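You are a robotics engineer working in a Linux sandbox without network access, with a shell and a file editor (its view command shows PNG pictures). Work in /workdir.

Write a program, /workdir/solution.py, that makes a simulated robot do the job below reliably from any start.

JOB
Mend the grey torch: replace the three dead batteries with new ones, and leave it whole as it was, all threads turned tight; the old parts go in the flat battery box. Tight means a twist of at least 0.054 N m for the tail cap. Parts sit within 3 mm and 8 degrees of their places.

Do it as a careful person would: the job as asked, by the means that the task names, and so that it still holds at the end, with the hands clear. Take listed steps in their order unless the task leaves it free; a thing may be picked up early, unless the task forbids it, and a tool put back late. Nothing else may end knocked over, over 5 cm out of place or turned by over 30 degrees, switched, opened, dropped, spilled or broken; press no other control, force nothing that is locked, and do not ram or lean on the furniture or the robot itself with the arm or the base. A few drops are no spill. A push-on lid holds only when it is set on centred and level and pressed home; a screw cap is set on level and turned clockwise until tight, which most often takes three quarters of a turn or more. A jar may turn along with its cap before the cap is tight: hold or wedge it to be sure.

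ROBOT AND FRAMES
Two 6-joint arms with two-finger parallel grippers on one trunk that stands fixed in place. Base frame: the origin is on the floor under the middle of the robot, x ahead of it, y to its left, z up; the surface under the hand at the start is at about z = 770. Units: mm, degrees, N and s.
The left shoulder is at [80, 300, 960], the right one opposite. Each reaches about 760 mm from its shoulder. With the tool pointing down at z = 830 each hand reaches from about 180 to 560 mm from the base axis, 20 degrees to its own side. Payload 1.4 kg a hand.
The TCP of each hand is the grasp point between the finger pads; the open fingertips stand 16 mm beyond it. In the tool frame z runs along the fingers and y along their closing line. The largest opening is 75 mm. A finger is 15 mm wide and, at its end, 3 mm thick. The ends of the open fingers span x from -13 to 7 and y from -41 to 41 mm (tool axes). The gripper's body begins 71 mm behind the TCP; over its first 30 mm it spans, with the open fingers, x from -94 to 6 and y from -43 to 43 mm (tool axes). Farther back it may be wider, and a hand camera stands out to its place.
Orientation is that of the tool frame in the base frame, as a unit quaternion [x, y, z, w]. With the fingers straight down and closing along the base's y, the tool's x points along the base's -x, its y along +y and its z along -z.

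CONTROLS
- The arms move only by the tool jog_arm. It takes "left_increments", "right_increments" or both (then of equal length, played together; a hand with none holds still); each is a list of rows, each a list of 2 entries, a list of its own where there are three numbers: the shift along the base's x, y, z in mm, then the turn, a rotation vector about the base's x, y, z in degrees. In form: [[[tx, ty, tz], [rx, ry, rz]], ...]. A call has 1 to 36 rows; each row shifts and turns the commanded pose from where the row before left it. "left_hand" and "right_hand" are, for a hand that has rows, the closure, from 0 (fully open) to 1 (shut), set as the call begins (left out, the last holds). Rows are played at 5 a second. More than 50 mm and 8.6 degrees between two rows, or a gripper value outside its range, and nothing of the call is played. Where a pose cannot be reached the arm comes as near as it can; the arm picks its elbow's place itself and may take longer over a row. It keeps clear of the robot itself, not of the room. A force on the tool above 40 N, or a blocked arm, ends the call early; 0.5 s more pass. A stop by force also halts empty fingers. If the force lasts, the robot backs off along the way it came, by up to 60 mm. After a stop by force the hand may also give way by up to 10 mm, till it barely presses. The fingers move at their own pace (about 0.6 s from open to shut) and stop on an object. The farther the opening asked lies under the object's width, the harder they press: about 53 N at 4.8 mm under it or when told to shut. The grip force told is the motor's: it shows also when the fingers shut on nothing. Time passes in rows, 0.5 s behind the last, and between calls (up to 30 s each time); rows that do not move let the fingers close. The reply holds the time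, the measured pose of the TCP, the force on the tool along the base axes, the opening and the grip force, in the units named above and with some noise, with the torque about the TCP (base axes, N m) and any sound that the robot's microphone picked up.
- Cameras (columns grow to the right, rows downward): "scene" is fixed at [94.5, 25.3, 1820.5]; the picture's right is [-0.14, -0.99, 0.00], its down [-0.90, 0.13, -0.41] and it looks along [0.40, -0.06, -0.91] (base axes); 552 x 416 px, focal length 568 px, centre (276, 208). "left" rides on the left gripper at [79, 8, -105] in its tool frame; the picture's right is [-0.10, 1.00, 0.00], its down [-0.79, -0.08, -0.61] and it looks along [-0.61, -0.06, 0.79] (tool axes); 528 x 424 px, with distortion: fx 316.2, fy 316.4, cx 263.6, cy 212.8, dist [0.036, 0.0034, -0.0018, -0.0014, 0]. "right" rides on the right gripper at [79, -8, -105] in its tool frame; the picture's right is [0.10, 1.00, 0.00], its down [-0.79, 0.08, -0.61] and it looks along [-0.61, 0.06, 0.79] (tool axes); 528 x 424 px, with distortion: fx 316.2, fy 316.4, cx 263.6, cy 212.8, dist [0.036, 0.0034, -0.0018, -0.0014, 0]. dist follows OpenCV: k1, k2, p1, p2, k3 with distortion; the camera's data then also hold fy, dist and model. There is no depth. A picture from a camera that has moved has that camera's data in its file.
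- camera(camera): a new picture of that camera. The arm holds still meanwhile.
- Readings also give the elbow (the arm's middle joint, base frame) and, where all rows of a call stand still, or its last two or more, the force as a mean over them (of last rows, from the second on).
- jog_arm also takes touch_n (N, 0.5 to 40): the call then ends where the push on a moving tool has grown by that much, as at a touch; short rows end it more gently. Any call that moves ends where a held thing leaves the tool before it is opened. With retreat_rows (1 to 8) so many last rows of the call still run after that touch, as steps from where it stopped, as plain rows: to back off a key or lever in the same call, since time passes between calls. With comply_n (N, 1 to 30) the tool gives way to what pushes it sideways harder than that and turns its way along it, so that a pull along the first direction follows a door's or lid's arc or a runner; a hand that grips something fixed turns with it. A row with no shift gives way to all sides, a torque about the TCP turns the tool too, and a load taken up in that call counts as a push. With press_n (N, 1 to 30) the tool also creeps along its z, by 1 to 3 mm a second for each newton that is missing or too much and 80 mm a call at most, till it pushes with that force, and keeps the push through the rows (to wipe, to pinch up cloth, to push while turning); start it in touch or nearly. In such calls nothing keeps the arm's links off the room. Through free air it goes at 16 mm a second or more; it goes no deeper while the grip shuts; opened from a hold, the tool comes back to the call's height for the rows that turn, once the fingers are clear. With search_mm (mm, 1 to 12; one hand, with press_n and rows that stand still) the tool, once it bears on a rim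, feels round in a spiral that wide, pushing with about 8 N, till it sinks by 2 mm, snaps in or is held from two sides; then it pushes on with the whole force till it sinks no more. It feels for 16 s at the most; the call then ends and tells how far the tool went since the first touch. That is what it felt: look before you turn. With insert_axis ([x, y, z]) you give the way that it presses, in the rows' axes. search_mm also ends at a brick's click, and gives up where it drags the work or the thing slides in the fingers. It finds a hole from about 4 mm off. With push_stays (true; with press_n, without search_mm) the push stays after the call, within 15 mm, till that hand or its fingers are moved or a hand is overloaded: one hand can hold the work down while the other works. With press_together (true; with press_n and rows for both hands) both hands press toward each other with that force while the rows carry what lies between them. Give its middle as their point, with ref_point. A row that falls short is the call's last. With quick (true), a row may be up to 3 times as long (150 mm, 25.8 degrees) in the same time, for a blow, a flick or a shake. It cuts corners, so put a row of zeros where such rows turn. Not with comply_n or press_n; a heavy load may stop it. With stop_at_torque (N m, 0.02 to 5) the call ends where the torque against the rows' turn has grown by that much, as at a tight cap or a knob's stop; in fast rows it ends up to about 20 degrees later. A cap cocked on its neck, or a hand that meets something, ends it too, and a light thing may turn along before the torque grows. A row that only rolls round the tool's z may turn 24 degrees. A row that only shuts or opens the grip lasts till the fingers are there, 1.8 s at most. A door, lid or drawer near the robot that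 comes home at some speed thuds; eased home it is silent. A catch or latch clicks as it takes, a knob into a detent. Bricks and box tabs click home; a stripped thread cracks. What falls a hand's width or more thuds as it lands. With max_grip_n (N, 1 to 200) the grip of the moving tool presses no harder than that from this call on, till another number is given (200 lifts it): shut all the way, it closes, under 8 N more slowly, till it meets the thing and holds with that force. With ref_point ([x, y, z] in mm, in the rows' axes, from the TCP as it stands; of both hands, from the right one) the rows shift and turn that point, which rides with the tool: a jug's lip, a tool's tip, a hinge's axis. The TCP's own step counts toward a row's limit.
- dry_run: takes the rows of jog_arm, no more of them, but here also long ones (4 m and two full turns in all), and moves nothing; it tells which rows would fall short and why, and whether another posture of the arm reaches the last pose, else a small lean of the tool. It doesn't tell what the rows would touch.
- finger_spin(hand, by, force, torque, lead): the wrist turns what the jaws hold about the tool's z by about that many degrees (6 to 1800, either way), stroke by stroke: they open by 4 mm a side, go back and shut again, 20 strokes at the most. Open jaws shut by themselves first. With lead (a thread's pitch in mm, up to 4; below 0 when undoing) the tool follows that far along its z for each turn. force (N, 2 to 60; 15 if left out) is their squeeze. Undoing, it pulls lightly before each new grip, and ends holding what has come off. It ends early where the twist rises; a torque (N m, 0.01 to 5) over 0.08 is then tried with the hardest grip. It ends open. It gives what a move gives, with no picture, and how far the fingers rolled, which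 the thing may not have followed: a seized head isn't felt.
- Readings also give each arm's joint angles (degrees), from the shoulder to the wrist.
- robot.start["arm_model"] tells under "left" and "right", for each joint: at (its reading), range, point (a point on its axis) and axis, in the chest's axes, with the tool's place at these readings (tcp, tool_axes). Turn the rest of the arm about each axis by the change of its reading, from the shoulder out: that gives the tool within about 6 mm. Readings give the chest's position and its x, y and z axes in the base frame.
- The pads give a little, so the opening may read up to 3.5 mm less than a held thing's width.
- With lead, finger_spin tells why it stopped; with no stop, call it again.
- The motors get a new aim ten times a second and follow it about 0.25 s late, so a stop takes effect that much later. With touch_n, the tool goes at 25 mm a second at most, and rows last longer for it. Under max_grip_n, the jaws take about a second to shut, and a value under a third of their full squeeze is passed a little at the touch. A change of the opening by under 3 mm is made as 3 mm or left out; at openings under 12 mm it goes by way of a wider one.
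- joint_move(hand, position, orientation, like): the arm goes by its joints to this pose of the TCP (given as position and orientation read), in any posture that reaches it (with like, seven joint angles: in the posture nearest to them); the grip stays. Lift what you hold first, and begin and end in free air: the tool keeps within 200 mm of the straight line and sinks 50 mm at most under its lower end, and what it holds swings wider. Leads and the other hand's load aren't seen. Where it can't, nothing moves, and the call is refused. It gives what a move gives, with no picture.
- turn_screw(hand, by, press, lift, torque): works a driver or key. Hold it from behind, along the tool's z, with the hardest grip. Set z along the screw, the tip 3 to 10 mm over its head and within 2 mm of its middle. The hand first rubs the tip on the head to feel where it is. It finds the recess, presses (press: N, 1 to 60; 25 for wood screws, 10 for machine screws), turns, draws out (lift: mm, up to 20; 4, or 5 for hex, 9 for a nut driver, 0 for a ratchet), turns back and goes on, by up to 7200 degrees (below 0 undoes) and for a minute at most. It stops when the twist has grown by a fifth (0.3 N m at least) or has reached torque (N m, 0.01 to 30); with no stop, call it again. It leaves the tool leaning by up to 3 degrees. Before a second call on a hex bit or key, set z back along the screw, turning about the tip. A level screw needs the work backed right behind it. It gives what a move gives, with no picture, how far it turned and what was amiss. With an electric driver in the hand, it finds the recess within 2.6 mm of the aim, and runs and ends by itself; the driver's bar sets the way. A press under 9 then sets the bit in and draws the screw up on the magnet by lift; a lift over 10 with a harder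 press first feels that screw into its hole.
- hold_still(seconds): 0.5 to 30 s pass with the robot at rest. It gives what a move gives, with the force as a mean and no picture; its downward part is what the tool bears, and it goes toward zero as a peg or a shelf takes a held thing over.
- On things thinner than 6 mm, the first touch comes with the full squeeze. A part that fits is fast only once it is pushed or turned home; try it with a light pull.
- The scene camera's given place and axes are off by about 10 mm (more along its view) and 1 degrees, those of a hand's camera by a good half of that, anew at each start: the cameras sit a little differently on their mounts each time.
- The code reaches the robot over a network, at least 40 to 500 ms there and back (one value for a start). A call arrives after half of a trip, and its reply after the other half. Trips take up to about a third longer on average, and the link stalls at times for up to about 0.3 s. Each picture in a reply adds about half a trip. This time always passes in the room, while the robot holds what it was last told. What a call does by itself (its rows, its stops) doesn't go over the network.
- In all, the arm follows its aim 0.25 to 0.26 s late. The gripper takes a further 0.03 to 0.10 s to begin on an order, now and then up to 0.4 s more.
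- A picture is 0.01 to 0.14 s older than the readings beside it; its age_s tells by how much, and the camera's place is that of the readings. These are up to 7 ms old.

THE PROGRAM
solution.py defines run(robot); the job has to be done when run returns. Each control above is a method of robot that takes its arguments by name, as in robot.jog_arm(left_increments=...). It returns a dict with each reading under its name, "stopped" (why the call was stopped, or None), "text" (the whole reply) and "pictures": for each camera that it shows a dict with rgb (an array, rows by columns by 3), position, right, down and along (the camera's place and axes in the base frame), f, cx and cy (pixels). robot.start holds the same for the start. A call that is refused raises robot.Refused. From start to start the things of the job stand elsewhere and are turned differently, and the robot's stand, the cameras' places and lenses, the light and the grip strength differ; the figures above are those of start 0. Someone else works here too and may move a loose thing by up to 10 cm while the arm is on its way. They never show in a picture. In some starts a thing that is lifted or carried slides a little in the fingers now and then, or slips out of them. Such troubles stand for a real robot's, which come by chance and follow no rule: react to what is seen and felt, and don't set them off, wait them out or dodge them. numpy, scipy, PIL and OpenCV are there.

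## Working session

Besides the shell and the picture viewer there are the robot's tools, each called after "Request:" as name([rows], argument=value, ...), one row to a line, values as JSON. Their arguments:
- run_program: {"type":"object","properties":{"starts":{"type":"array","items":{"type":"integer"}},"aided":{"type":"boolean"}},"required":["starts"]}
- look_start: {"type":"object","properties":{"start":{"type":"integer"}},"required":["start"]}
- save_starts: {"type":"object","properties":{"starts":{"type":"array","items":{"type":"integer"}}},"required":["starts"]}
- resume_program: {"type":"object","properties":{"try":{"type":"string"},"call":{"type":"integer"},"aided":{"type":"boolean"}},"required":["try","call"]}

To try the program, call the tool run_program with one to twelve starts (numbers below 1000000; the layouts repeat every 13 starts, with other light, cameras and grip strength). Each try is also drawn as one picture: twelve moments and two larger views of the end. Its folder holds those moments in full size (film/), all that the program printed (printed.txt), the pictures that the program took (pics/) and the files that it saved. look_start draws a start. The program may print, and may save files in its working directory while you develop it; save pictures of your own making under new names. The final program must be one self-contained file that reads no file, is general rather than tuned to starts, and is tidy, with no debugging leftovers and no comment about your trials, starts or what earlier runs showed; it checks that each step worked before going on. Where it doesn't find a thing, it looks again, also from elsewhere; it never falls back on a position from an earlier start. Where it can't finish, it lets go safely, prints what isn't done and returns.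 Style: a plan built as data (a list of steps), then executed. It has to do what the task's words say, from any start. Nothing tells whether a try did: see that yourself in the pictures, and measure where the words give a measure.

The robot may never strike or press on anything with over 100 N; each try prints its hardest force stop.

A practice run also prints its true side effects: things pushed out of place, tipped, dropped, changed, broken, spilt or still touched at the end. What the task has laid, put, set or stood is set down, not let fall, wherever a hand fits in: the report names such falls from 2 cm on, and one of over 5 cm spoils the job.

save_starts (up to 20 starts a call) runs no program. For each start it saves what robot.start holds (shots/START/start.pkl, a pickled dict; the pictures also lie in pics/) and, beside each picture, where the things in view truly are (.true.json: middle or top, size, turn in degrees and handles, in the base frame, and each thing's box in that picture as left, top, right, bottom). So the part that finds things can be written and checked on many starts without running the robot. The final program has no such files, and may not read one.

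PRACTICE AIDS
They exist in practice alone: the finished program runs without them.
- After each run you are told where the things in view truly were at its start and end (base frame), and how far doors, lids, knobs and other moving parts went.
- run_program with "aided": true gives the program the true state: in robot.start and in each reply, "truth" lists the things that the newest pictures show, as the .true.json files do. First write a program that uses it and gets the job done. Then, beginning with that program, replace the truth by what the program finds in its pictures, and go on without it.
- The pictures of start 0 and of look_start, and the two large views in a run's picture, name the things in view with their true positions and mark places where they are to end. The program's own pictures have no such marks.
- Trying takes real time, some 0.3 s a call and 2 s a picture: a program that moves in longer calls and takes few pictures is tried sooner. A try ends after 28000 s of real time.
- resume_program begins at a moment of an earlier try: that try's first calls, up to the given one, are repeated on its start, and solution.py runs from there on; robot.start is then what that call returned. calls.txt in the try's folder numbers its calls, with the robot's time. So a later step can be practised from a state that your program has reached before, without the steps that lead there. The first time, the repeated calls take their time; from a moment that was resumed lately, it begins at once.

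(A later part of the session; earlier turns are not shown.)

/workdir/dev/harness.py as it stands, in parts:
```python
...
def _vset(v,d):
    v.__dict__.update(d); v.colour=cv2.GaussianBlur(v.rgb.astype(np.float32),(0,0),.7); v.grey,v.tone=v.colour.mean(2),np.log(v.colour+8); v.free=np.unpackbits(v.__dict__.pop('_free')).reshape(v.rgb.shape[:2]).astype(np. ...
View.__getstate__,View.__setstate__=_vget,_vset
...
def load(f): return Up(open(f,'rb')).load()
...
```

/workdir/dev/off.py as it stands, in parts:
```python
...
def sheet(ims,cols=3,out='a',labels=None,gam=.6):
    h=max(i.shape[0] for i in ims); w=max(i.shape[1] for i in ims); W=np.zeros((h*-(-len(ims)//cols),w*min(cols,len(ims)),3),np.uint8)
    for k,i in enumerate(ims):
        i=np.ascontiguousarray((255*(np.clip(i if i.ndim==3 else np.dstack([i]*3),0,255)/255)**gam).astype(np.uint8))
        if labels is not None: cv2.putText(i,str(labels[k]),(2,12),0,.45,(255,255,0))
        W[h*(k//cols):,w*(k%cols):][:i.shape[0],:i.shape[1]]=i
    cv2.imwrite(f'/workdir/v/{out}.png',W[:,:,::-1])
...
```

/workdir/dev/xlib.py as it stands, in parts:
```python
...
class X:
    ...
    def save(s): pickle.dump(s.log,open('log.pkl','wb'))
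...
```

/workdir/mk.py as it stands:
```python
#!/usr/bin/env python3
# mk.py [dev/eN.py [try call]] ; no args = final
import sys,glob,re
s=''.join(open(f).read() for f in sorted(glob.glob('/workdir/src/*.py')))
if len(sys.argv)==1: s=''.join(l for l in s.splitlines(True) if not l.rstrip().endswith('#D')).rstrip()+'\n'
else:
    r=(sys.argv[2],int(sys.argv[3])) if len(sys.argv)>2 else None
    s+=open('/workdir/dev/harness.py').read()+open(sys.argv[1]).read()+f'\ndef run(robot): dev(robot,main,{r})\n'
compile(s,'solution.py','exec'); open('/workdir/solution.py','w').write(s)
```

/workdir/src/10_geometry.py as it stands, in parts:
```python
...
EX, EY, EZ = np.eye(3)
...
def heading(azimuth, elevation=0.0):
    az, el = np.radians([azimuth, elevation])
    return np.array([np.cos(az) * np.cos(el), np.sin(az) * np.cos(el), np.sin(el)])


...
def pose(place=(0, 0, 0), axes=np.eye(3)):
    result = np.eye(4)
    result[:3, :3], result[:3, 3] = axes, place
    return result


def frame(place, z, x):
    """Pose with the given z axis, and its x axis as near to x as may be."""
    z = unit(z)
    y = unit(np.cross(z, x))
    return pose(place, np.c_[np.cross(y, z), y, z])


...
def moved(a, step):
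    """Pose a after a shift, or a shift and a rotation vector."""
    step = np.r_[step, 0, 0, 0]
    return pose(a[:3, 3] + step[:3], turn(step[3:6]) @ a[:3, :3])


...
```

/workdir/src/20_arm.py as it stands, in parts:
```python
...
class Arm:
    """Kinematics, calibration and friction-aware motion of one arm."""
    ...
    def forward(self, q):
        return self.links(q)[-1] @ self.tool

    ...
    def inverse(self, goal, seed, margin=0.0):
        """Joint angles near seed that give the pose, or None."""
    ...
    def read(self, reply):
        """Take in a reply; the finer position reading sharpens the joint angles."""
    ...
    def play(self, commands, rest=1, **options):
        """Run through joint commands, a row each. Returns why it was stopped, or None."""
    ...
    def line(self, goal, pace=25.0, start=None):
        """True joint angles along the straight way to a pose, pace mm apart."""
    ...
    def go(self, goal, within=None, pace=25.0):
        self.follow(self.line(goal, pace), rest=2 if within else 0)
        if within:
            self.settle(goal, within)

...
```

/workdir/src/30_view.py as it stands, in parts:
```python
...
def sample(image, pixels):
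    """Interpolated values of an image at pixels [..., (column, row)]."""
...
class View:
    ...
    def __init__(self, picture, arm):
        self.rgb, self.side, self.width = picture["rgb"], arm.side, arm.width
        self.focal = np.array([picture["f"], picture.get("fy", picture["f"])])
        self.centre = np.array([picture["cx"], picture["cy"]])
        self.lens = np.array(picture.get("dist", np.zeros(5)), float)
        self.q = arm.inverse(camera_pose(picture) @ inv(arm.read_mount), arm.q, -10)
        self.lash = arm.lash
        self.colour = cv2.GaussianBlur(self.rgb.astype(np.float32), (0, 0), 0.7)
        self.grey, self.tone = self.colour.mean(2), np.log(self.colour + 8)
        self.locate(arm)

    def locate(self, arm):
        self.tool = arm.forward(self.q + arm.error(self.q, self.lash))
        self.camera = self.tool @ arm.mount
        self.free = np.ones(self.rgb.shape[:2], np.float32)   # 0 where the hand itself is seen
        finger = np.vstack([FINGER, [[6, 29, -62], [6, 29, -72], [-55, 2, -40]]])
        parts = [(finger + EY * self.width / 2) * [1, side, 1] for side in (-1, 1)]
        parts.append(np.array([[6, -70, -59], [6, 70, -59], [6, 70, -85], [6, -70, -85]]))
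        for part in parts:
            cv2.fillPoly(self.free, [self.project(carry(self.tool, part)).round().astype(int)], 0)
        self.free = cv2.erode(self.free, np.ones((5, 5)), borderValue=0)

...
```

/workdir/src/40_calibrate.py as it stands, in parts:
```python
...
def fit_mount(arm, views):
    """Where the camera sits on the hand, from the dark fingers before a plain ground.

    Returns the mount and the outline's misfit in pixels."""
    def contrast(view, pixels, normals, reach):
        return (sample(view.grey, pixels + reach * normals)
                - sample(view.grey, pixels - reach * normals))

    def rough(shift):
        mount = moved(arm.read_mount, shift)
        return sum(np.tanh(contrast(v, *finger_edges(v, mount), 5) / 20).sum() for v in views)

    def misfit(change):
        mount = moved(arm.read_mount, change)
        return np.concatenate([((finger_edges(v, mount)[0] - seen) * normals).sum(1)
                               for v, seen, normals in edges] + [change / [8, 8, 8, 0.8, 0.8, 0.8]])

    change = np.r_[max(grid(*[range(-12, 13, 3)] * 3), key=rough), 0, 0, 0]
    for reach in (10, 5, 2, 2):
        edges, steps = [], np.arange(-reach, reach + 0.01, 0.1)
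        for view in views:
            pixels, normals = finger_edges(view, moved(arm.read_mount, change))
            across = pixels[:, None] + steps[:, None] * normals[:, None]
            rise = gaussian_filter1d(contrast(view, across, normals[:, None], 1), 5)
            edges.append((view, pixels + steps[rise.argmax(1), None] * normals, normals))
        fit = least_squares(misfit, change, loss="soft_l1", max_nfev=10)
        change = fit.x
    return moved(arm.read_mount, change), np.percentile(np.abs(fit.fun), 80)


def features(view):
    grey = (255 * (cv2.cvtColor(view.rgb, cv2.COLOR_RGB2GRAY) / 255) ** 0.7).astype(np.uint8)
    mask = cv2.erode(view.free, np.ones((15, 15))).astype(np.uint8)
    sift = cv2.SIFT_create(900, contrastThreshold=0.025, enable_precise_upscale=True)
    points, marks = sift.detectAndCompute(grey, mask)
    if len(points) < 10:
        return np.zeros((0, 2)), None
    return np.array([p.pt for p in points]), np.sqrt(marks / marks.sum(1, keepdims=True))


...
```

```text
9 [ 0.83 -2.87 -1.98 -0.82  0.44 -0.81] [ 0.05  0.74  0.55  0.16 -0.04  0.01]
6 [ 2.52  2.34 -0.97  0.27 -0.93  1.62] [-0.34  0.05 -0.09 -0.08  0.04 -0.09]
== mark 130 t=226 end

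start 7: the program ran to its end; ended at 246 s after 132 calls; force stops 0; side effects: none; picture: runs/014_start7/film.png
truly, at the start (base frame, mm): torch middle [357.0, 90.0, 822.0], turned -37.0 degrees; new white battery middle [373.0, 336.0, 798.0], turned 141.0 degrees; new white battery middle [366.0, 291.0, 798.0], turned 141.0 degrees; new white battery middle [360.0, 247.0, 798.0], turned 141.0 degrees; tail cap middle [357.0, 90.0, 867.0], turned -37.0 degrees; lower case middle [365.0, -305.0, 796.0], turned -90.0 degrees; battery stand middle [384.0, 289.0, 781.0], turned -98.0 degrees; test battery box middle [492.0, -280.0, 791.0], turned -95.0 degrees; assembly board middle [305.0, -305.0, 779.0], turned -90.0 degrees; untested alkaline battery middle [492.0, -306.0, 779.0], turned 17.0 degrees; untested alkaline battery middle [489.0, -267.0, 779.0], turned 157.0 degrees; untested alkaline battery middle [500.0, -245.0, 779.0], turned -3.0 degrees; lamp board middle [365.0, -440.0, 794.0], turned -90.0 degrees; upper case middle [255.0, -305.0, 792.0], turned -90.0 degrees; dynamo middle [365.0, -170.0, 791.0], turned -90.0 degrees; rechargeable battery box middle [525.0, -416.0, 791.0], turned -104.0 degrees
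truly, at the end (base frame, mm): torch middle [357.0, 90.0, 822.0], turned -37.0 degrees; tail cap middle [357.0, 90.0, 867.0], turned -37.0 degrees; upper case middle [255.0, -305.0, 792.0], turned -90.0 degrees; assembly board middle [305.0, -305.0, 779.0], turned -90.0 degrees; lower case middle [365.0, -305.0, 796.0], turned -90.0 degrees; battery stand middle [384.0, 289.0, 781.0], turned -98.0 degrees; lamp board middle [365.0, -440.0, 794.0], turned -90.0 degrees; middle gear middle [260.0, -170.0, 786.0], turned -90.0 degrees; winding crank middle [255.0, -472.0, 790.0], turned -90.0 degrees; dynamo middle [365.0, -170.0, 791.0], turned -90.0 degrees; grey torch button middle [357.0, 90.0, 875.0], slid to -0.0 (shut 0.0, open 2.0); front lens middle [365.0, -500.0, 794.0], turned -90.0 degrees; test battery box middle [492.0, -280.0, 791.0], turned -95.0 degrees; untested alkaline battery middle [492.0, -306.0, 779.0], turned 17.0 degrees; untested alkaline battery middle [489.0, -267.0, 779.0], turned 157.0 degrees; drive gear middle [260.0, -105.0, 792.0], turned -90.0 degrees
truly, parts that move: grey torch button slides from 0 (shut) to 2 (open) mm: -0 at the start, -0 to -0 on the way, -0 at the end; grey torch zoom head slides from 0 (shut) to 14 (open) mm: 0 at the start, 0 to 0 on the way, 0 at the end
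left mount [-4.27  4.81 -0.55 -0.02  0.16 -0.52] 0.19748233319574854
right mount [-17.78   1.9    7.82   0.44  -0.02   0.07] 0.1803783278540244
offsets [-0.94  0.45 -0.24  0.12 -1.01  2.55] [ 1.08  0.09 -0.   -2.    0.54 -5.2 ] 0.27122164529020426
== mark 72 t=157 calibrated
9 [ 3.87  1.7  -1.05  0.55 -1.21  0.51] [-0.25  0.25 -0.64 -0.09  0.14  0.19]
9 [-1.96  2.27  0.26  0.31  0.13  0.61] [-1.92 -0.01 -0.51 -0.    0.47 -0.1 ]
9 [ 2.71 -3.01 -0.59 -0.   -0.85 -1.53] [-0.08 -0.58 -1.27  0.13  0.25 -0.17]
9 [ 3.72  0.6  -1.16 -0.16 -1.21 -1.25] [-0.08 -0.   -1.38 -0.26  0.15  0.09]
7 [ 1.32  0.5   3.93  0.57 -0.22  0.05] [ 0.09  0.03  0.01  0.08 -0.07 -0.28]
9 [ 1.91  3.16 -1.    0.22 -0.64  1.49] [-0.92 -0.21 -2.46 -0.29  0.5   0.19]
== mark 132 t=246 end

start 8: the program did not end by itself; ended at 187 s after 108 calls; force stops 0; side effects: none; picture: runs/014_start8/film.png
truly, at the start (base frame, mm): torch middle [289.0, 167.0, 822.0], turned -109.0 degrees; new white battery middle [367.0, 214.0, 798.0], turned 139.0 degrees; new white battery middle [358.0, 169.0, 798.0], turned 139.0 degrees; tail cap middle [289.0, 167.0, 867.0], turned -109.0 degrees; flat battery box top [521.0, -308.0, 773.0], turned -81.0 degrees; dynamo middle [365.0, -320.0, 791.0], turned -90.0 degrees; small gear middle [365.0, -255.0, 788.0], turned -90.0 degrees; storage cell middle [355.0, -203.0, 789.0], turned -90.0 degrees; flat alkaline battery middle [522.0, -308.0, 800.0], turned -131.0 degrees; flat alkaline battery middle [522.0, -308.0, 789.0], turned 72.0 degrees; flat battery box middle [521.0, -308.0, 791.0], turned -81.0 degrees; flat zinc carbon battery middle [521.0, -308.0, 779.0], turned -111.0 degrees; battery stand middle [376.0, 166.0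, 781.0], turned -100.0 degrees; middle gear middle [260.0, -320.0, 786.0], turned -90.0 degrees; untested alkaline battery middle [500.0, -395.0, 779.0], turned -3.0 degrees; drive gear middle [260.0, -255.0, 792.0], turned -90.0 degrees
truly, at the end (base frame, mm): torch middle [289.0, 167.0, 822.0], turned -109.0 degrees; new white battery middle [350.0, 125.0, 798.0], turned 139.0 degrees; tail cap middle [289.0, 167.0, 867.0], turned -109.0 degrees; flat battery box top [521.0, -308.0, 773.0], turned -81.0 degrees; storage cell middle [275.0, -203.0, 789.0], turned -90.0 degrees; grey torch zoom head middle [289.0, 167.0, 786.0], slid to 0.0 (shut 0.0, open 14.0); storage cell middle [355.0, -203.0, 789.0], turned -90.0 degrees; battery stand middle [376.0, 166.0, 781.0], turned -100.0 degrees; drive gear middle [260.0, -255.0, 792.0], turned -90.0 degrees; small gear middle [365.0, -255.0, 788.0], turned -90.0 degrees; torch leaflet middle [549.0, 52.0, 903.0], turned -92.0 degrees; middle gear middle [260.0, -320.0, 786.0], turned -90.0 degrees; dynamo middle [365.0, -320.0, 791.0], turned -90.0 degrees; flat alkaline battery middle [522.0, -308.0, 800.0], turned -131.0 degrees; flat alkaline battery middle [522.0, -308.0, 789.0], turned 72.0 degrees; flat battery box middle [521.0, -308.0, 791.0], turned -81.0 degrees
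truly, parts that move: grey torch button slides from 0 (shut) to 2 (open) mm: -0 at the start, -0 to -0 on the way, -0 at the end; grey torch zoom head slides from 0 (shut) to 14 (open) mm: 0 at the start, 0 to 0 on the way, 0 at the end
left mount [-4.17 -4.69  1.68  0.26 -0.01  0.04] 0.2015540641038481
right mount [ 6.32 -6.09 -2.49 -0.07  0.13  0.08] 0.10246268602732034
offsets [ 1.14  0.09 -0.18  1.37  3.51  1.74] [0.42 0.17 0.13 1.09 1.15 1.97] 0.24541656161626607
== mark 72 t=144 calibrated
6 [ 3.21  0.56 -0.1   0.23 -1.49  0.6 ] [ 0.23 -0.02  0.37 -0.07 -0.05 -0.23]
5 [-0.51 -2.39  4.52  0.05 -0.05  0.6 ] [-0.22  0.54  0.04  0.04 -0.12  0.07]
8 [ 1.47 -0.29 -5.46  0.23 -0.06 -1.72] [-0.42 -0.01 -0.36 -0.08  0.15  0.21]
4 [ 4.98 -0.22 -1.07 -0.23 -1.43 -0.64] [ 0.31 -0.09 -0.05 -0.11  0.09  0.32]

start 9: the program ran to its end; ended at 221 s after 134 calls; force stops 0; side effects: none; picture: runs/014_start9/film.png
truly, at the start (base frame, mm): torch middle [437.0, -102.0, 822.0], turned -75.0 degrees; new white battery middle [355.0, 121.0, 798.0], turned 145.0 degrees; new white battery middle [351.0, 76.0, 798.0], turned 145.0 degrees; new white battery middle [348.0, 31.0, 798.0], turned 145.0 degrees; tail cap middle [437.0, -102.0, 867.0], turned -75.0 degrees; small gear middle [365.0, -305.0, 788.0], turned -90.0 degrees; storage cell middle [355.0, -253.0, 789.0], turned -90.0 degrees; dynamo middle [365.0, -370.0, 791.0], turned -90.0 degrees; flat alkaline battery middle [510.0, -355.0, 800.0], turned -139.0 degrees; flat alkaline battery middle [510.0, -355.0, 789.0], turned 64.0 degrees; flat battery box middle [509.0, -355.0, 791.0], turned -89.0 degrees; storage cell middle [275.0, -253.0, 789.0], turned -90.0 degrees; flat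 zinc carbon battery middle [510.0, -355.0, 779.0], turned -120.0 degrees; drive gear middle [260.0, -305.0, 792.0], turned -90.0 degrees; middle gear middle [260.0, -370.0, 786.0], turned -90.0 degrees; untested alkaline battery middle [500.0, -445.0, 779.0], turned -3.0 degrees
truly, at the end (base frame, mm): torch middle [437.0, -102.0, 822.0], turned -75.0 degrees; new white battery middle [355.0, 121.0, 798.0], turned 145.0 degrees; new white battery middle [351.0, 76.0, 798.0], turned 145.0 degrees; new white battery middle [348.0, 31.0, 798.0], turned 145.0 degrees; tail cap middle [437.0, -102.0, 867.0], turned -75.0 degrees; flat battery box top [509.0, -355.0, 773.0], turned -89.0 degrees; drive gear middle [260.0, -305.0, 792.0], turned -90.0 degrees; middle gear middle [260.0, -370.0, 786.0], turned -90.0 degrees; storage cell middle [275.0, -253.0, 789.0], turned -90.0 degrees; small gear middle [365.0, -305.0, 788.0], turned -90.0 degrees; dynamo middle [365.0, -370.0, 791.0], turned -90.0 degrees; storage cell middle [355.0, -253.0, 789.0], turned -90.0 degrees; upper case middle [255.0, -505.0, 792.0], turned -90.0 degrees; assembly board middle [305.0, -505.0, 779.0], turned -90.0 degrees; lower case middle [365.0, -505.0, 796.0], turned -90.0 degrees; flat alkaline battery middle [510.0, -355.0, 800.0], turned -139.0 degrees
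truly, parts that move: grey torch button slides from 0 (shut) to 2 (open) mm: -0 at the start, -0 to -0 on the way, -0 at the end; grey torch zoom head slides from 0 (shut) to 14 (open) mm: 0 at the start, 0 to 0 on the way, 0 at the end
left mount [-2.96 -3.59 -6.02  0.53  0.11 -0.44] 0.10539544332552814
right mount [ 5.42 -2.65 -3.9   0.11 -0.45 -0.14] 0.10304170278117504
offsets [-1.21  0.06  0.01  0.22  1.85 -0.04] [ 2.58  0.1  -0.37 -3.84  1.79  0.57] 0.24329121718879487
== mark 72 t=144 calibrated
9 [ 2.93 -0.63 -0.27  0.18 -1.25  0.88] [ 0.66  0.94  0.   -0.23  0.03  0.06]
9 [0.32 4.08 2.39 0.25 0.33 0.92] [ 0.72 -0.08  0.32 -0.01 -0.26  0.21]
9 [ 4.76 -4.01  0.85 -0.67 -0.73 -1.97] [-0.94 -0.69  0.54  0.07 -0.13 -0.27]
9 [ 5.03 -0.58 -0.51 -0.41 -1.24 -0.98] [-0.38 -0.08  2.37  0.28 -0.5  -0.02]
9 [-0.09 -1.24 -2.21 -0.44  0.39 -0.28] [ 0.01  0.44  0.69  0.18 -0.09 -0.03]
9 [ 3.36  1.85 -2.77 -0.17 -0.64  1.5 ] [-0.5  -0.71 -1.83 -0.33  0.14  0.13]
== mark 134 t=221 end

start 10: the program ran to its end; ended at 247 s after 128 calls; force stops 0; side effects: none; picture: runs/014_start10/film.png
truly, at the start (base frame, mm): torch middle [355.0, 210.0, 822.0], turned -110.0 degrees; new white battery middle [420.0, 257.0, 798.0], turned 177.0 degrees; new white battery middle [440.0, 217.0, 798.0], turned 177.0 degrees; new white battery middle [461.0, 177.0, 798.0], turned 177.0 degrees; tail cap middle [355.0, 210.0, 867.0], turned -110.0 degrees; grey torch button middle [355.0, 210.0, 875.0], slid to -0.0 (shut 0.0, open 2.0); upper case middle [355.0, -355.0, 792.0], turned -90.0 degrees; assembly board middle [405.0, -355.0, 779.0], turned -90.0 degrees; lower case middle [465.0, -355.0, 796.0], turned -90.0 degrees; middle gear middle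 [360.0, -220.0, 786.0], turned -90.0 degrees; grey torch zoom head middle [355.0, 210.0, 786.0], slid to 0.0 (shut 0.0, open 14.0); battery stand middle [457.0, 225.0, 781.0], turned -63.0 degrees; dynamo middle [465.0, -220.0, 791.0], turned -90.0 degrees; drive gear middle [360.0, -155.0, 792.0], turned -90.0 degrees; small gear middle [465.0, -155.0, 788.0], turned -90.0 degrees; lamp board middle [465.0, -490.0, 794.0], turned -90.0 degrees
truly, at the end (base frame, mm): torch middle [355.0, 210.0, 822.0], turned -110.0 degrees; new white battery middle [420.0, 257.0, 798.0], turned 177.0 degrees; new white battery middle [440.0, 217.0, 798.0], turned 177.0 degrees; new white battery middle [461.0, 177.0, 798.0], turned 177.0 degrees; tail cap middle [355.0, 210.0, 867.0], turned -110.0 degrees; grey torch button middle [355.0, 210.0, 875.0], slid to -0.0 (shut 0.0, open 2.0); upper case middle [355.0, -355.0, 792.0], turned -90.0 degrees; grey torch zoom head middle [355.0, 210.0, 786.0], slid to 0.0 (shut 0.0, open 14.0); middle gear middle [360.0, -220.0, 786.0], turned -90.0 degrees; assembly board middle [405.0, -355.0, 779.0], turned -90.0 degrees; lower case middle [465.0, -355.0, 796.0], turned -90.0 degrees; battery stand middle [457.0, 225.0, 781.0], turned -63.0 degrees; drive gear middle [360.0, -155.0, 792.0], turned -90.0 degrees; dynamo middle [465.0, -220.0, 791.0], turned -90.0 degrees; winding crank middle [355.0, -522.0, 790.0], turned -90.0 degrees; lamp board middle [465.0, -490.0, 794.0], turned -90.0 degrees
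truly, parts that move: grey torch button slides from 0 (shut) to 2 (open) mm: -0 at the start, -0 to -0 on the way, -0 at the end; grey torch zoom head slides from 0 (shut) to 14 (open) mm: 0 at the start, 0 to 0 on the way, 0 at the end
left mount [-4.05  1.18  6.93 -0.41 -0.18  0.08] 0.10643505983359393
right mount [ 0.54  2.25  5.07 -0.42  0.46 -0.35] 0.10595032279584227
offsets [-0.75  0.5  -0.75  2.86  1.78  0.61] [ 1.63  0.52 -1.18 -0.27  0.62 -1.21] 0.27234794258705186
== mark 72 t=158 calibrated
7 [ 4.22  1.3  -0.48  0.15 -1.46  1.02] [ 0.06 -0.18  0.29  0.01 -0.07 -0.04]
9 [-3.07 -0.83  0.73 -0.05  0.    0.29] [-0.39  0.6  -0.25  0.02  0.18  0.02]
9 [ 2.1  -1.3  -2.47 -0.23 -0.7  -1.94] [ 1.33  0.27  2.51 -0.26 -0.25  0.08]
9 [ 4.91 -2.08 -2.37 -0.56 -1.61 -1.05] [ 0.45 -0.06 -0.08 -0.06 -0.05 -0.11]
9 [-0.51  2.24  4.13  0.22 -0.07 -0.54] [ 0.17 -0.2   0.19 -0.1  -0.13  0.03]
5 [ 2.04  2.7  -0.17  0.42 -0.69  1.89] [ 0.41  0.04 -0.34 -0.11 -0.2  -0.01]
== mark 128 t=246 end

start 11: the program ran to its end; ended at 265 s after 129 calls; force stops 0; side effects: none; picture: runs/014_start11/film.png
truly, at the start (base frame, mm): torch middle [263.0, 151.0, 822.0], turned -61.0 degrees; new white battery middle [371.0, 320.0, 798.0], turned 150.0 degrees; new white battery middle [372.0, 275.0, 798.0], turned 150.0 degrees; new white battery middle [372.0, 230.0, 798.0], turned 150.0 degrees; tail cap middle [263.0, 151.0, 867.0], turned -61.0 degrees; lower case middle [365.0, -305.0, 796.0], turned -90.0 degrees; battery stand middle [390.0, 275.0, 781.0], turned -90.0 degrees; test battery box middle [492.0, -280.0, 791.0], turned -95.0 degrees; untested alkaline battery middle [492.0, -306.0, 779.0], turned 17.0 degrees; assembly board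 middle [305.0, -305.0, 779.0], turned -90.0 degrees; untested alkaline battery middle [489.0, -267.0, 779.0], turned 157.0 degrees; untested alkaline battery middle [500.0, -245.0, 779.0], turned -3.0 degrees; lamp board middle [365.0, -440.0, 794.0], turned -90.0 degrees; dynamo middle [365.0, -170.0, 791.0], turned -90.0 degrees; rechargeable battery middle [528.0, -391.0, 779.0], turned -38.0 degrees; rechargeable battery box middle [525.0, -416.0, 791.0], turned -104.0 degrees
truly, at the end (base frame, mm): torch middle [263.0, 151.0, 822.0], turned -61.0 degrees; new white battery middle [371.0, 320.0, 798.0], turned 150.0 degrees; new white battery middle [372.0, 275.0, 798.0], turned 150.0 degrees; new white battery middle [372.0, 230.0, 798.0], turned 150.0 degrees; tail cap middle [263.0, 151.0, 867.0], turned -61.0 degrees; flat battery box top [505.0, -161.0, 773.0], turned -85.0 degrees; upper case middle [255.0, -305.0, 792.0], turned -90.0 degrees; assembly board middle [305.0, -305.0, 779.0], turned -90.0 degrees; lower case middle [365.0, -305.0, 796.0], turned -90.0 degrees; grey torch button middle [263.0, 151.0, 875.0], slid to -0.0 (shut 0.0, open 2.0); lamp board middle [365.0, -440.0, 794.0], turned -90.0 degrees; battery stand middle [390.0, 275.0, 781.0], turned -90.0 degrees; middle gear middle [260.0, -170.0, 786.0], turned -90.0 degrees; dynamo middle [365.0, -170.0, 791.0], turned -90.0 degrees; grey torch zoom head middle [263.0, 151.0, 786.0], slid to 0.0 (shut 0.0, open 14.0); front lens middle [365.0, -500.0, 794.0], turned -90.0 degrees
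truly, parts that move: grey torch button slides from 0 (shut) to 2 (open) mm: -0 at the start, -0 to -0 on the way, -0 at the end; grey torch zoom head slides from 0 (shut) to 14 (open) mm: 0 at the start, 0 to 0 on the way, 0 at the end
left mount [-4.59 -0.09  1.08 -0.54 -0.03 -0.23] 0.10396373831879824
right mount [ 2.79  1.91 -2.46 -0.39 -0.16 -0.39] 0.10349172215080427
offsets [ 2.81 -0.48  0.33 -6.69 -0.1  -1.21] [-3.37 -0.13  0.6  -0.08 -1.67  2.3 ] 0.2708781564048263
== mark 72 t=171 calibrated
7 [ 2.58  2.13 -0.82  0.42 -0.94  1.38] [-0.15  0.16 -0.26  0.21  0.17  0.04]
9 [ 1.66 -0.47  5.29 -0.61 -0.77  0.76] [-0.25  0.75  0.33 -0.02 -0.02  0.06]
9 [ 2.83 -2.57  0.29 -0.18 -0.69 -1.78] [ 1.1   0.11 -1.88  0.57  0.06  0.03]
9 [ 3.98 -1.04 -2.09 -0.47 -1.04 -0.76] [ 0.51 -1.24 -1.44 -0.32  0.19 -0.52]
6 [-1.06 -1.    3.15  0.08 -0.04 -0.31] [ 0.45  0.21  0.32  0.31 -0.18 -0.22]
9 [-0.1   0.77 -3.95 -0.19  0.21  0.9 ] [-0.04  0.79 -0.28  0.1  -0.11 -0.03]
== mark 129 t=265 end
```

```bash
cd /workdir; ls runs/014_start8 | tr '\n' ' '; tail -3 runs/014_start8/printed.txt; tail -3 runs/014_start8/calls.txt; du -sh runs/014_start1; df -h /workdir | tail -1; free -g | head -2
cat > dev/t4.py <<'EOF'
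exec(open('/workdir/dev/off.py').read())
def track(d,s):
    st=pickle.load(open(f'shots/{s}/start.pkl','rb')); A={h:Arm(None,st,h) for h in('left','right')}; out=[]
    T={h:pose(st[h+'_position'],Rotation.from_quat(st[h+'_orientation']).as_matrix()) for h in A}; C={h:A[h].q for h in A}
    for n,name,kw,r in load(f'runs/{d}/log.pkl'):
        if name!='jog_arm': continue
        for h,a in A.items():
            a.read(r); P=[]
            for row in kw.get(h+'_increments',[]): T[h]=moved(T[h],np.ravel(row)); C[h]=a.inverse(T[h],C[h],-10); P.append(C[h])
            out.append((n,h,r['time'],np.array(P),C[h],a.q))
    return out
if __name__=='__main__':
    for n,h,t,P,c,q in track('014_start0',0):
        if h=='left' and 72<n<104: print(n,round(t,1),len(P),'cmd',c,'q',q,'lag',c-q)
EOF
python3 dev/t4.py
```

```text
calls.txt film film.png pics printed.txt solution.py state_72.pkl 5 [-0.51 -2.39  4.52  0.05 -0.05  0.6 ] [-0.22  0.54  0.04  0.04 -0.12  0.07]
8 [ 1.47 -0.29 -5.46  0.23 -0.06 -1.72] [-0.42 -0.01 -0.36 -0.08  0.15  0.21]
4 [ 4.98 -0.22 -1.07 -0.23 -1.43 -0.64] [ 0.31 -0.09 -0.05 -0.11  0.09  0.32]
106 185.2 s jog_arm
107 186.2 s jog_arm
108 187.2 s jog_arm
81M	runs/014_start1
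/dev/vda        252G  2.7G   79G   4% /
               total        used        free      shared  buff/cache   available
Mem:               3           0           2           0           0           3
73 164.0 6 cmd [ 24.68 -13.63 122.79  46.07 101.47  22.33] q [ 24.01 -12.98 121.88  47.57  99.7   20.6 ] lag [ 0.68 -0.65  0.9  -1.5   1.78  1.73]
74 165.4 2 cmd [ 24.87 -11.55 123.01  45.05 102.66  22.79] q [ 24.21 -12.17 122.13  45.9  101.79  21.8 ] lag [ 0.66  0.62  0.88 -0.85  0.87  0.99]
75 166.7 2 cmd [ 24.92 -13.42 123.01  46.86 100.4   20.78] q [ 24.61 -12.78 122.41  46.09 101.09  21.5 ] lag [ 0.31 -0.64  0.6   0.77 -0.69 -0.73]
76 167.9 2 cmd [ 24.03 -11.73 121.86  47.31 100.15  20.31] q [ 24.26 -12.29 122.25  46.65 100.42  20.6 ] lag [-0.23  0.56 -0.39  0.67 -0.28 -0.29]
77 169.2 2 cmd [ 23.65 -13.35 121.66  46.05 102.01  22.06] q [ 23.85 -12.49 122.33  46.52 101.03  21.29] lag [-0.2  -0.86 -0.67 -0.48  0.99  0.77]
78 170.4 2 cmd [ 24.25 -13.64 121.45  46.05 102.02  20.58] q [ 24.09 -12.76 122.34  46.5  101.4   21.1 ] lag [ 0.15 -0.89 -0.89 -0.45  0.62 -0.52]
79 171.6 2 cmd [ 24.39 -11.83 121.25  46.05 100.25  20.58] q [ 24.18 -12.33 122.18  46.61 100.91  21.1 ] lag [ 0.21  0.5  -0.93 -0.56 -0.66 -0.52]
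80 172.9 2 cmd [ 24.45 -13.31 121.11  46.05 100.2   20.58] q [ 24.15 -12.28 121.8   46.58 100.73  21.09] lag [ 0.3  -1.03 -0.69 -0.54 -0.53 -0.51]
81 174.2 2 cmd [ 24.51 -13.74 122.26  46.04 101.79  20.58] q [ 24.07 -12.98 121.87  46.45 100.82  20.9 ] lag [ 0.43 -0.76  0.39 -0.41  0.97 -0.32]
83 176.8 6 cmd [ 51.47   4.26 106.25  54.42 113.23  47.69] q [ 50.58   3.9  107.28  52.98 112.01  46.1 ] lag [ 0.89  0.36 -1.04  1.43  1.22  1.59]
84 178.0 2 cmd [ 52.04   1.89 105.8   55.27 113.29  48.4 ] q [ 51.39   3.12 106.5   54.19 112.6   47.4 ] lag [ 0.65 -1.23 -0.7   1.08  0.69  1.  ]
85 179.4 2 cmd [ 51.31   3.6  106.96  53.8  111.33  46.55] q [ 51.11   3.28 106.38  54.1  112.1   46.9 ] lag [ 0.2   0.33  0.58 -0.29 -0.76 -0.35]
86 180.6 2 cmd [ 51.11   3.58 107.34  53.54 111.21  46.56] q [ 51.07   3.31 106.39  54.08 111.62  46.7 ] lag [ 0.05  0.27  0.95 -0.54 -0.4  -0.14]
87 181.8 2 cmd [ 50.87   2.24 107.73  53.31 112.99  46.56] q [ 50.79   3.25 106.8   53.87 111.8   46.6 ] lag [ 0.08 -1.01  0.93 -0.55  1.19 -0.05]
89 184.0 5 cmd [ 42.8  -15.85 135.78  23.75  97.23   9.77] q [ 42.89 -15.45 134.97  26.04  98.5   11.8 ] lag [-0.09 -0.39  0.81 -2.3  -1.27 -2.03]
90 185.3 2 cmd [ 42.67 -13.2  134.7   21.99  96.12   7.87] q [ 42.37 -13.86 134.8   22.78  96.01   8.  ] lag [ 0.3   0.66 -0.11 -0.79  0.11 -0.13]
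91 186.5 2 cmd [ 43.47 -15.45 135.53  24.56  98.75  10.94] q [ 42.59 -14.94 135.02  23.58  97.7   10.  ] lag [ 0.88 -0.51  0.51  0.98  1.05  0.94]
92 187.7 2 cmd [ 43.82 -13.37 134.64  25.24  97.04  10.94] q [ 42.81 -14.14 134.9   24.06  97.09  10.2 ] lag [ 1.01  0.77 -0.26  1.18 -0.06  0.74]
93 189.0 2 cmd [ 44.04 -15.2  134.48  25.47  98.48   9.29] q [ 43.66 -14.55 135.01  24.67  98.02   9.8 ] lag [ 0.39 -0.65 -0.52  0.8   0.45 -0.51]
94 190.2 2 cmd [ 42.91 -13.67 134.29  23.9   96.62   9.28] q [ 43.12 -14.26 134.88  24.66  96.99   9.6 ] lag [-0.2   0.59 -0.6  -0.76 -0.37 -0.32]
95 191.4 2 cmd [ 42.49 -15.15 134.17  23.54  98.37  10.73] q [ 42.82 -14.26 134.9   24.37  97.79  10.  ] lag [-0.33 -0.89 -0.73 -0.83  0.58  0.72]
96 192.7 2 cmd [ 42.4  -15.51 134.04  23.43  96.77  10.72] q [ 42.68 -14.94 134.88  24.04  97.41  10.  ] lag [-0.28 -0.57 -0.84 -0.62 -0.64  0.72]
97 194.0 2 cmd [ 42.4  -13.42 133.94  24.81  96.49  10.72] q [ 42.6  -13.76 134.8   24.17  97.1   10.3 ] lag [-0.2   0.35 -0.85  0.64 -0.6   0.42]
99 198.1 14 cmd [ -4.25   3.9  106.64  73.76  88.49  -4.78] q [ -3.45   2.93 107.78  73.34  89.14  -3.81] lag [-0.8   0.97 -1.13  0.42 -0.64 -0.97]
100 199.9 0 cmd [ -4.25   3.9  106.64  73.76  88.49  -4.78] q [ -3.49   2.98 107.71  73.53  89.09  -3.9 ] lag [-0.76  0.92 -1.06  0.23 -0.6  -0.89]
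101 201.2 0 cmd [ -4.25   3.9  106.64  73.76  88.49  -4.78] q [ -3.49   2.99 107.7   73.52  89.09  -3.9 ] lag [-0.76  0.91 -1.06  0.25 -0.6  -0.89]
102 202.4 0 cmd [ -4.25   3.9  106.64  73.76  88.49  -4.78] q [ -3.5    2.98 107.68  73.51  89.1   -3.9 ] lag [-0.75  0.92 -1.04  0.25 -0.61 -0.88]
103 203.6 0 cmd [ -4.25   3.9  106.64  73.76  88.49  -4.78] q [ -3.5    2.98 107.67  73.5   89.1   -3.9 ] lag [-0.75  0.92 -1.03  0.26 -0.61 -0.88]
```

```bash
cd /workdir && (dmesg 2>/dev/null | grep -i -E "oom|killed" | tail -3); cat > dev/t5.py <<'EOF'
__name__='x'; exec(open('/workdir/dev/t4.py').read())
im=[np.full((300,500,3),255,np.uint8) for j in range(6)]; D=[]
for s in (0,1,2,3,4,5,6,7,9,10,11):
    T=track(f'014_start{s}',s)
    for side in('left','right'):
        U=[t for t in T if t[1]==side]; R=[]
        for a,b in zip(U,U[1:]):
            if len(b[3])==2 and b[0]>72: R.append(np.c_[a[4]-a[5],b[4]-a[4],b[5]-a[5],[len(a[3])]*6])
        R=np.array(R); D.append(R); e=R[...,0]+R[...,1]; lag=e-R[...,2]
        print(s,side[0],np.array([[np.median(lag[:,j][(sg*R[:,j,2]>.15)&(sg*R[:,j,1]>0)]) for sg in(1,-1)] for j in range(6)]).ravel())
D=np.vstack(D); D=D[D[:,0,3]==2]
for j in range(6):
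    for k in range(-4,5): cv2.line(im[j],(250+k*50,0),(250+k*50,300),(200,)*3); cv2.line(im[j],(0,150+k*50),(500,150+k*50),(200,)*3)
    for l,dc,dq,_ in D[:,j]: cv2.circle(im[j],(int(250+100*(l+dc)),int(150-100*dq)),1,(0,160,0) if abs(dc)<.02 else (255,0,0) if l*dc<0 else (0,0,255),-1)
sheet(im,3,gam=1)
EOF
python3 dev/t5.py 2>/dev/null | head -12
```

```text
0 l [ 0.65 -0.2   0.57 -0.7   0.74 -0.69  0.89 -0.79  0.78 -0.53  0.85 -0.35]
0 r [ 0.38 -0.05  0.91 -0.6   0.49 -1.18  0.82 -0.73  0.8  -0.5   0.75 -0.56]
1 l [ 0.25 -0.3   0.58 -0.85  0.85 -0.76  0.7  -0.75  0.75 -0.61  0.62 -0.63]
1 r [-0.07 -0.2   0.56 -0.8   0.58 -1.04  1.   -0.63  0.65 -0.71  0.48 -0.68]
2 l [-0.14 -0.47  0.66 -0.61  0.73 -0.6   0.69 -1.09  0.77 -0.77  0.52 -0.9 ]
2 r [ 0.14 -0.36  0.7  -0.69  0.4  -0.99  0.75 -0.81  0.73 -0.68  0.54 -0.81]
3 l [ 0.68 -0.03  0.77 -0.82  0.7  -1.18  0.71 -0.86  1.11 -0.29  0.85 -0.43]
3 r [ 0.11 -0.28  0.92 -0.69  0.49 -1.35  0.98 -0.94  0.69 -0.49  0.67 -0.58]
4 l [ 0.26 -0.08  0.66 -0.63  0.8  -1.04  0.79 -0.87  0.67 -0.41  0.62 -0.63]
4 r [ 0.26 -0.08  0.83 -0.75  0.64 -1.02  0.89 -0.52  0.9  -0.58  0.6  -0.45]
5 l [ 0.36 -0.07  0.55 -1.02  0.46 -0.89  0.91 -0.64  0.87 -0.44  0.87 -0.51]
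5 r [ 0.23 -0.24  0.48 -0.81  0.87 -0.57  0.54 -0.97  0.86 -0.44  0.63 -0.62]
```

View /workdir/v/a.png

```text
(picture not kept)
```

```bash
cd /workdir && python3 - <<'EOF'
s=open('src/30_view.py').read()
s=s.replace("""        self.colour = cv2.GaussianBlur(self.rgb.astype(np.float32), (0, 0), 0.7)
        self.grey, self.tone = self.colour.mean(2), np.log(self.colour + 8)
""","""        self.tone = np.log(cv2.GaussianBlur(self.rgb.astype(np.float32), (0, 0), 0.7) + 8)
""").replace("np.ones(self.rgb.shape[:2], np.float32)   # 0","np.ones(self.rgb.shape[:2], np.uint8)     # 0")
open('src/30_view.py','w').write(s)
s=open('src/40_calibrate.py').read()
s=s.replace("""        return (sample(view.grey, pixels + reach * normals)
                - sample(view.grey, pixels - reach * normals))""","""        grey = greys[view]
        return sample(grey, pixels + reach * normals) - sample(grey, pixels - reach * normals)""").replace("""    change = np.r_[max(grid""","""    greys = {view: np.exp(view.tone).mean(2) for view in views}
    change = np.r_[max(grid""").replace("np.ones((15, 15))).astype(np.uint8)","np.ones((15, 15)))")
open('src/40_calibrate.py','w').write(s)
s=open('dev/harness.py').read()
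s=s.replace("v.colour=cv2.GaussianBlur(v.rgb.astype(np.float32),(0,0),.7); v.grey,v.tone=v.colour.mean(2),np.log(v.colour+8);","v.tone=np.log(cv2.GaussianBlur(v.rgb.astype(np.float32),(0,0),.7)+8);").replace(".reshape(v.rgb.shape[:2]).astype(np.float32)",".reshape(v.rgb.shape[:2])")
open('dev/harness.py','w').write(s)
EOF
cat > dev/e11.py <<'EOF'
def main(j):
    a=j.left; a.go(frame([300,100,930],heading(-30,-50),-EZ)); R=[]
    a.play([a.q])
    def rec(): R.append(np.r_[a.command,a.q,a.forward(a.q)[:3,3]])
    for d,n in ((0,12),(.08,28),(-.08,48),(.08,40),(0,10)):
        for k in range(n): a.play([a.command+d],0); rec()
    c=a.q.copy(); rng=np.random.default_rng(0); B=np.array([.3,.8,.9,.8,.65,.6])
    for k in range(20):
        g=c+rng.normal(0,.4,6); a.play([g+B*A*(-1)**i for i,A in enumerate(np.linspace(1.7,.4,16)) for _ in range(2)]+[g],1); rec()
    np.save('R.npy',R)
EOF
./mk.py dev/e11.py 014_start1 72
```

```text
(no output)
```

Request:
resume_program(try="014_start1", call=72, aided=true)

```text
start 1: the program ran to its end; ended at 415 s after 160 calls; force stops 0; side effects: none; picture: runs/015_start1/film.png
truly, at the start (base frame, mm): torch middle [342.0, 147.0, 822.0], turned -41.0 degrees; new white battery middle [408.0, 299.0, 798.0], turned 150.0 degrees; new white battery middle [409.0, 254.0, 798.0], turned 150.0 degrees; new white battery middle [410.0, 209.0, 798.0], turned 150.0 degrees; tail cap middle [342.0, 147.0, 867.0], turned -41.0 degrees; lower case middle [415.0, -355.0, 796.0], turned -90.0 degrees; battery stand middle [427.0, 254.0, 781.0], turned -89.0 degrees; assembly board middle [355.0, -355.0, 779.0], turned -90.0 degrees; dynamo middle [415.0, -220.0, 791.0], turned -90.0 degrees; upper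 case middle [305.0, -355.0, 792.0], turned -90.0 degrees; middle gear middle [310.0, -220.0, 786.0], turned -90.0 degrees; untested alkaline battery middle [539.0, -317.0, 779.0], turned 157.0 degrees; test battery box middle [542.0, -330.0, 791.0], turned -95.0 degrees; small gear middle [415.0, -155.0, 788.0], turned -90.0 degrees; untested alkaline battery middle [550.0, -295.0, 779.0], turned -3.0 degrees; untested alkaline battery middle [542.0, -356.0, 779.0], turned 17.0 degrees
truly, at the end (base frame, mm): torch middle [342.0, 147.0, 822.0], turned -41.0 degrees; new white battery middle [408.0, 299.0, 798.0], turned 150.0 degrees; new white battery middle [409.0, 254.0, 798.0], turned 150.0 degrees; new white battery middle [410.0, 209.0, 798.0], turned 150.0 degrees; tail cap middle [342.0, 147.0, 867.0], turned -41.0 degrees; flat battery box top [557.0, -197.0, 773.0], turned -70.0 degrees; grey torch zoom head middle [342.0, 147.0, 786.0], slid to 0.0 (shut 0.0, open 14.0); upper case middle [305.0, -355.0, 792.0], turned -90.0 degrees; assembly board middle [355.0, -355.0, 779.0], turned -90.0 degrees; middle gear middle [310.0, -220.0, 786.0], turned -90.0 degrees; lower case middle [415.0, -355.0, 796.0], turned -90.0 degrees; dynamo middle [415.0, -220.0, 791.0], turned -90.0 degrees; battery stand middle [427.0, 254.0, 781.0], turned -89.0 degrees; drive gear middle [310.0, -155.0, 792.0], turned -90.0 degrees; storage cell middle [325.0, -103.0, 789.0], turned -90.0 degrees; lamp board middle [415.0, -490.0, 794.0], turned -90.0 degrees
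truly, parts that move: grey torch zoom head slides from 0 (shut) to 14 (open) mm: 0 at the start, 0 to 0 on the way, 0 at the end
== mark 232 t=415 end
```

```bash
cd /workdir && cat >> dev/off.py <<'EOF'
def plot(*ys,w=500,h=300,x=None,step=None):
    im=np.full((h,w,3),255,np.uint8); lo,hi=min(np.min(y) for y in ys),max(np.max(y) for y in ys)+1e-9
    Y=lambda y:h-8-(np.array(y)-lo)/(hi-lo)*(h-16); step=step or 10**np.round(np.log10((hi-lo)/5))
    for g in np.arange(np.ceil(lo/step),hi/step)*step: cv2.line(im,(0,int(Y(g))),(w,int(Y(g))),(215,)*3); cv2.putText(im,f'{g:.4g}',(0,int(Y(g))),0,.35,(0,0,0))
    for y,c in zip(ys,((255,0,0),(0,0,255),(0,150,0),(200,0,200),(0,170,170),(0,0,0))*9):
        X=np.arange(len(y)) if x is None else np.array(x); P=np.c_[(X-X.min())/np.ptp(X)*(w-40)+35,Y(y)]; cv2.polylines(im,[(P*16).astype(np.int32)],False,c,1,cv2.LINE_AA,4)
    return im
EOF
python3 -c "
exec(open('dev/off.py').read())
R=np.load(sorted(glob.glob('runs/*/R.npy'))[-1]); sheet([plot(R[:,j],R[:,6+j],step=.5) for j in range(6)],gam=1); print((R[-20:,:6]-R[-20:,6:12]).std(0), R[:12,12:].std(0))"
```

```text
[0.13 0.15 0.13 0.16 0.15 0.12] [0.06 0.06 0.11]
```

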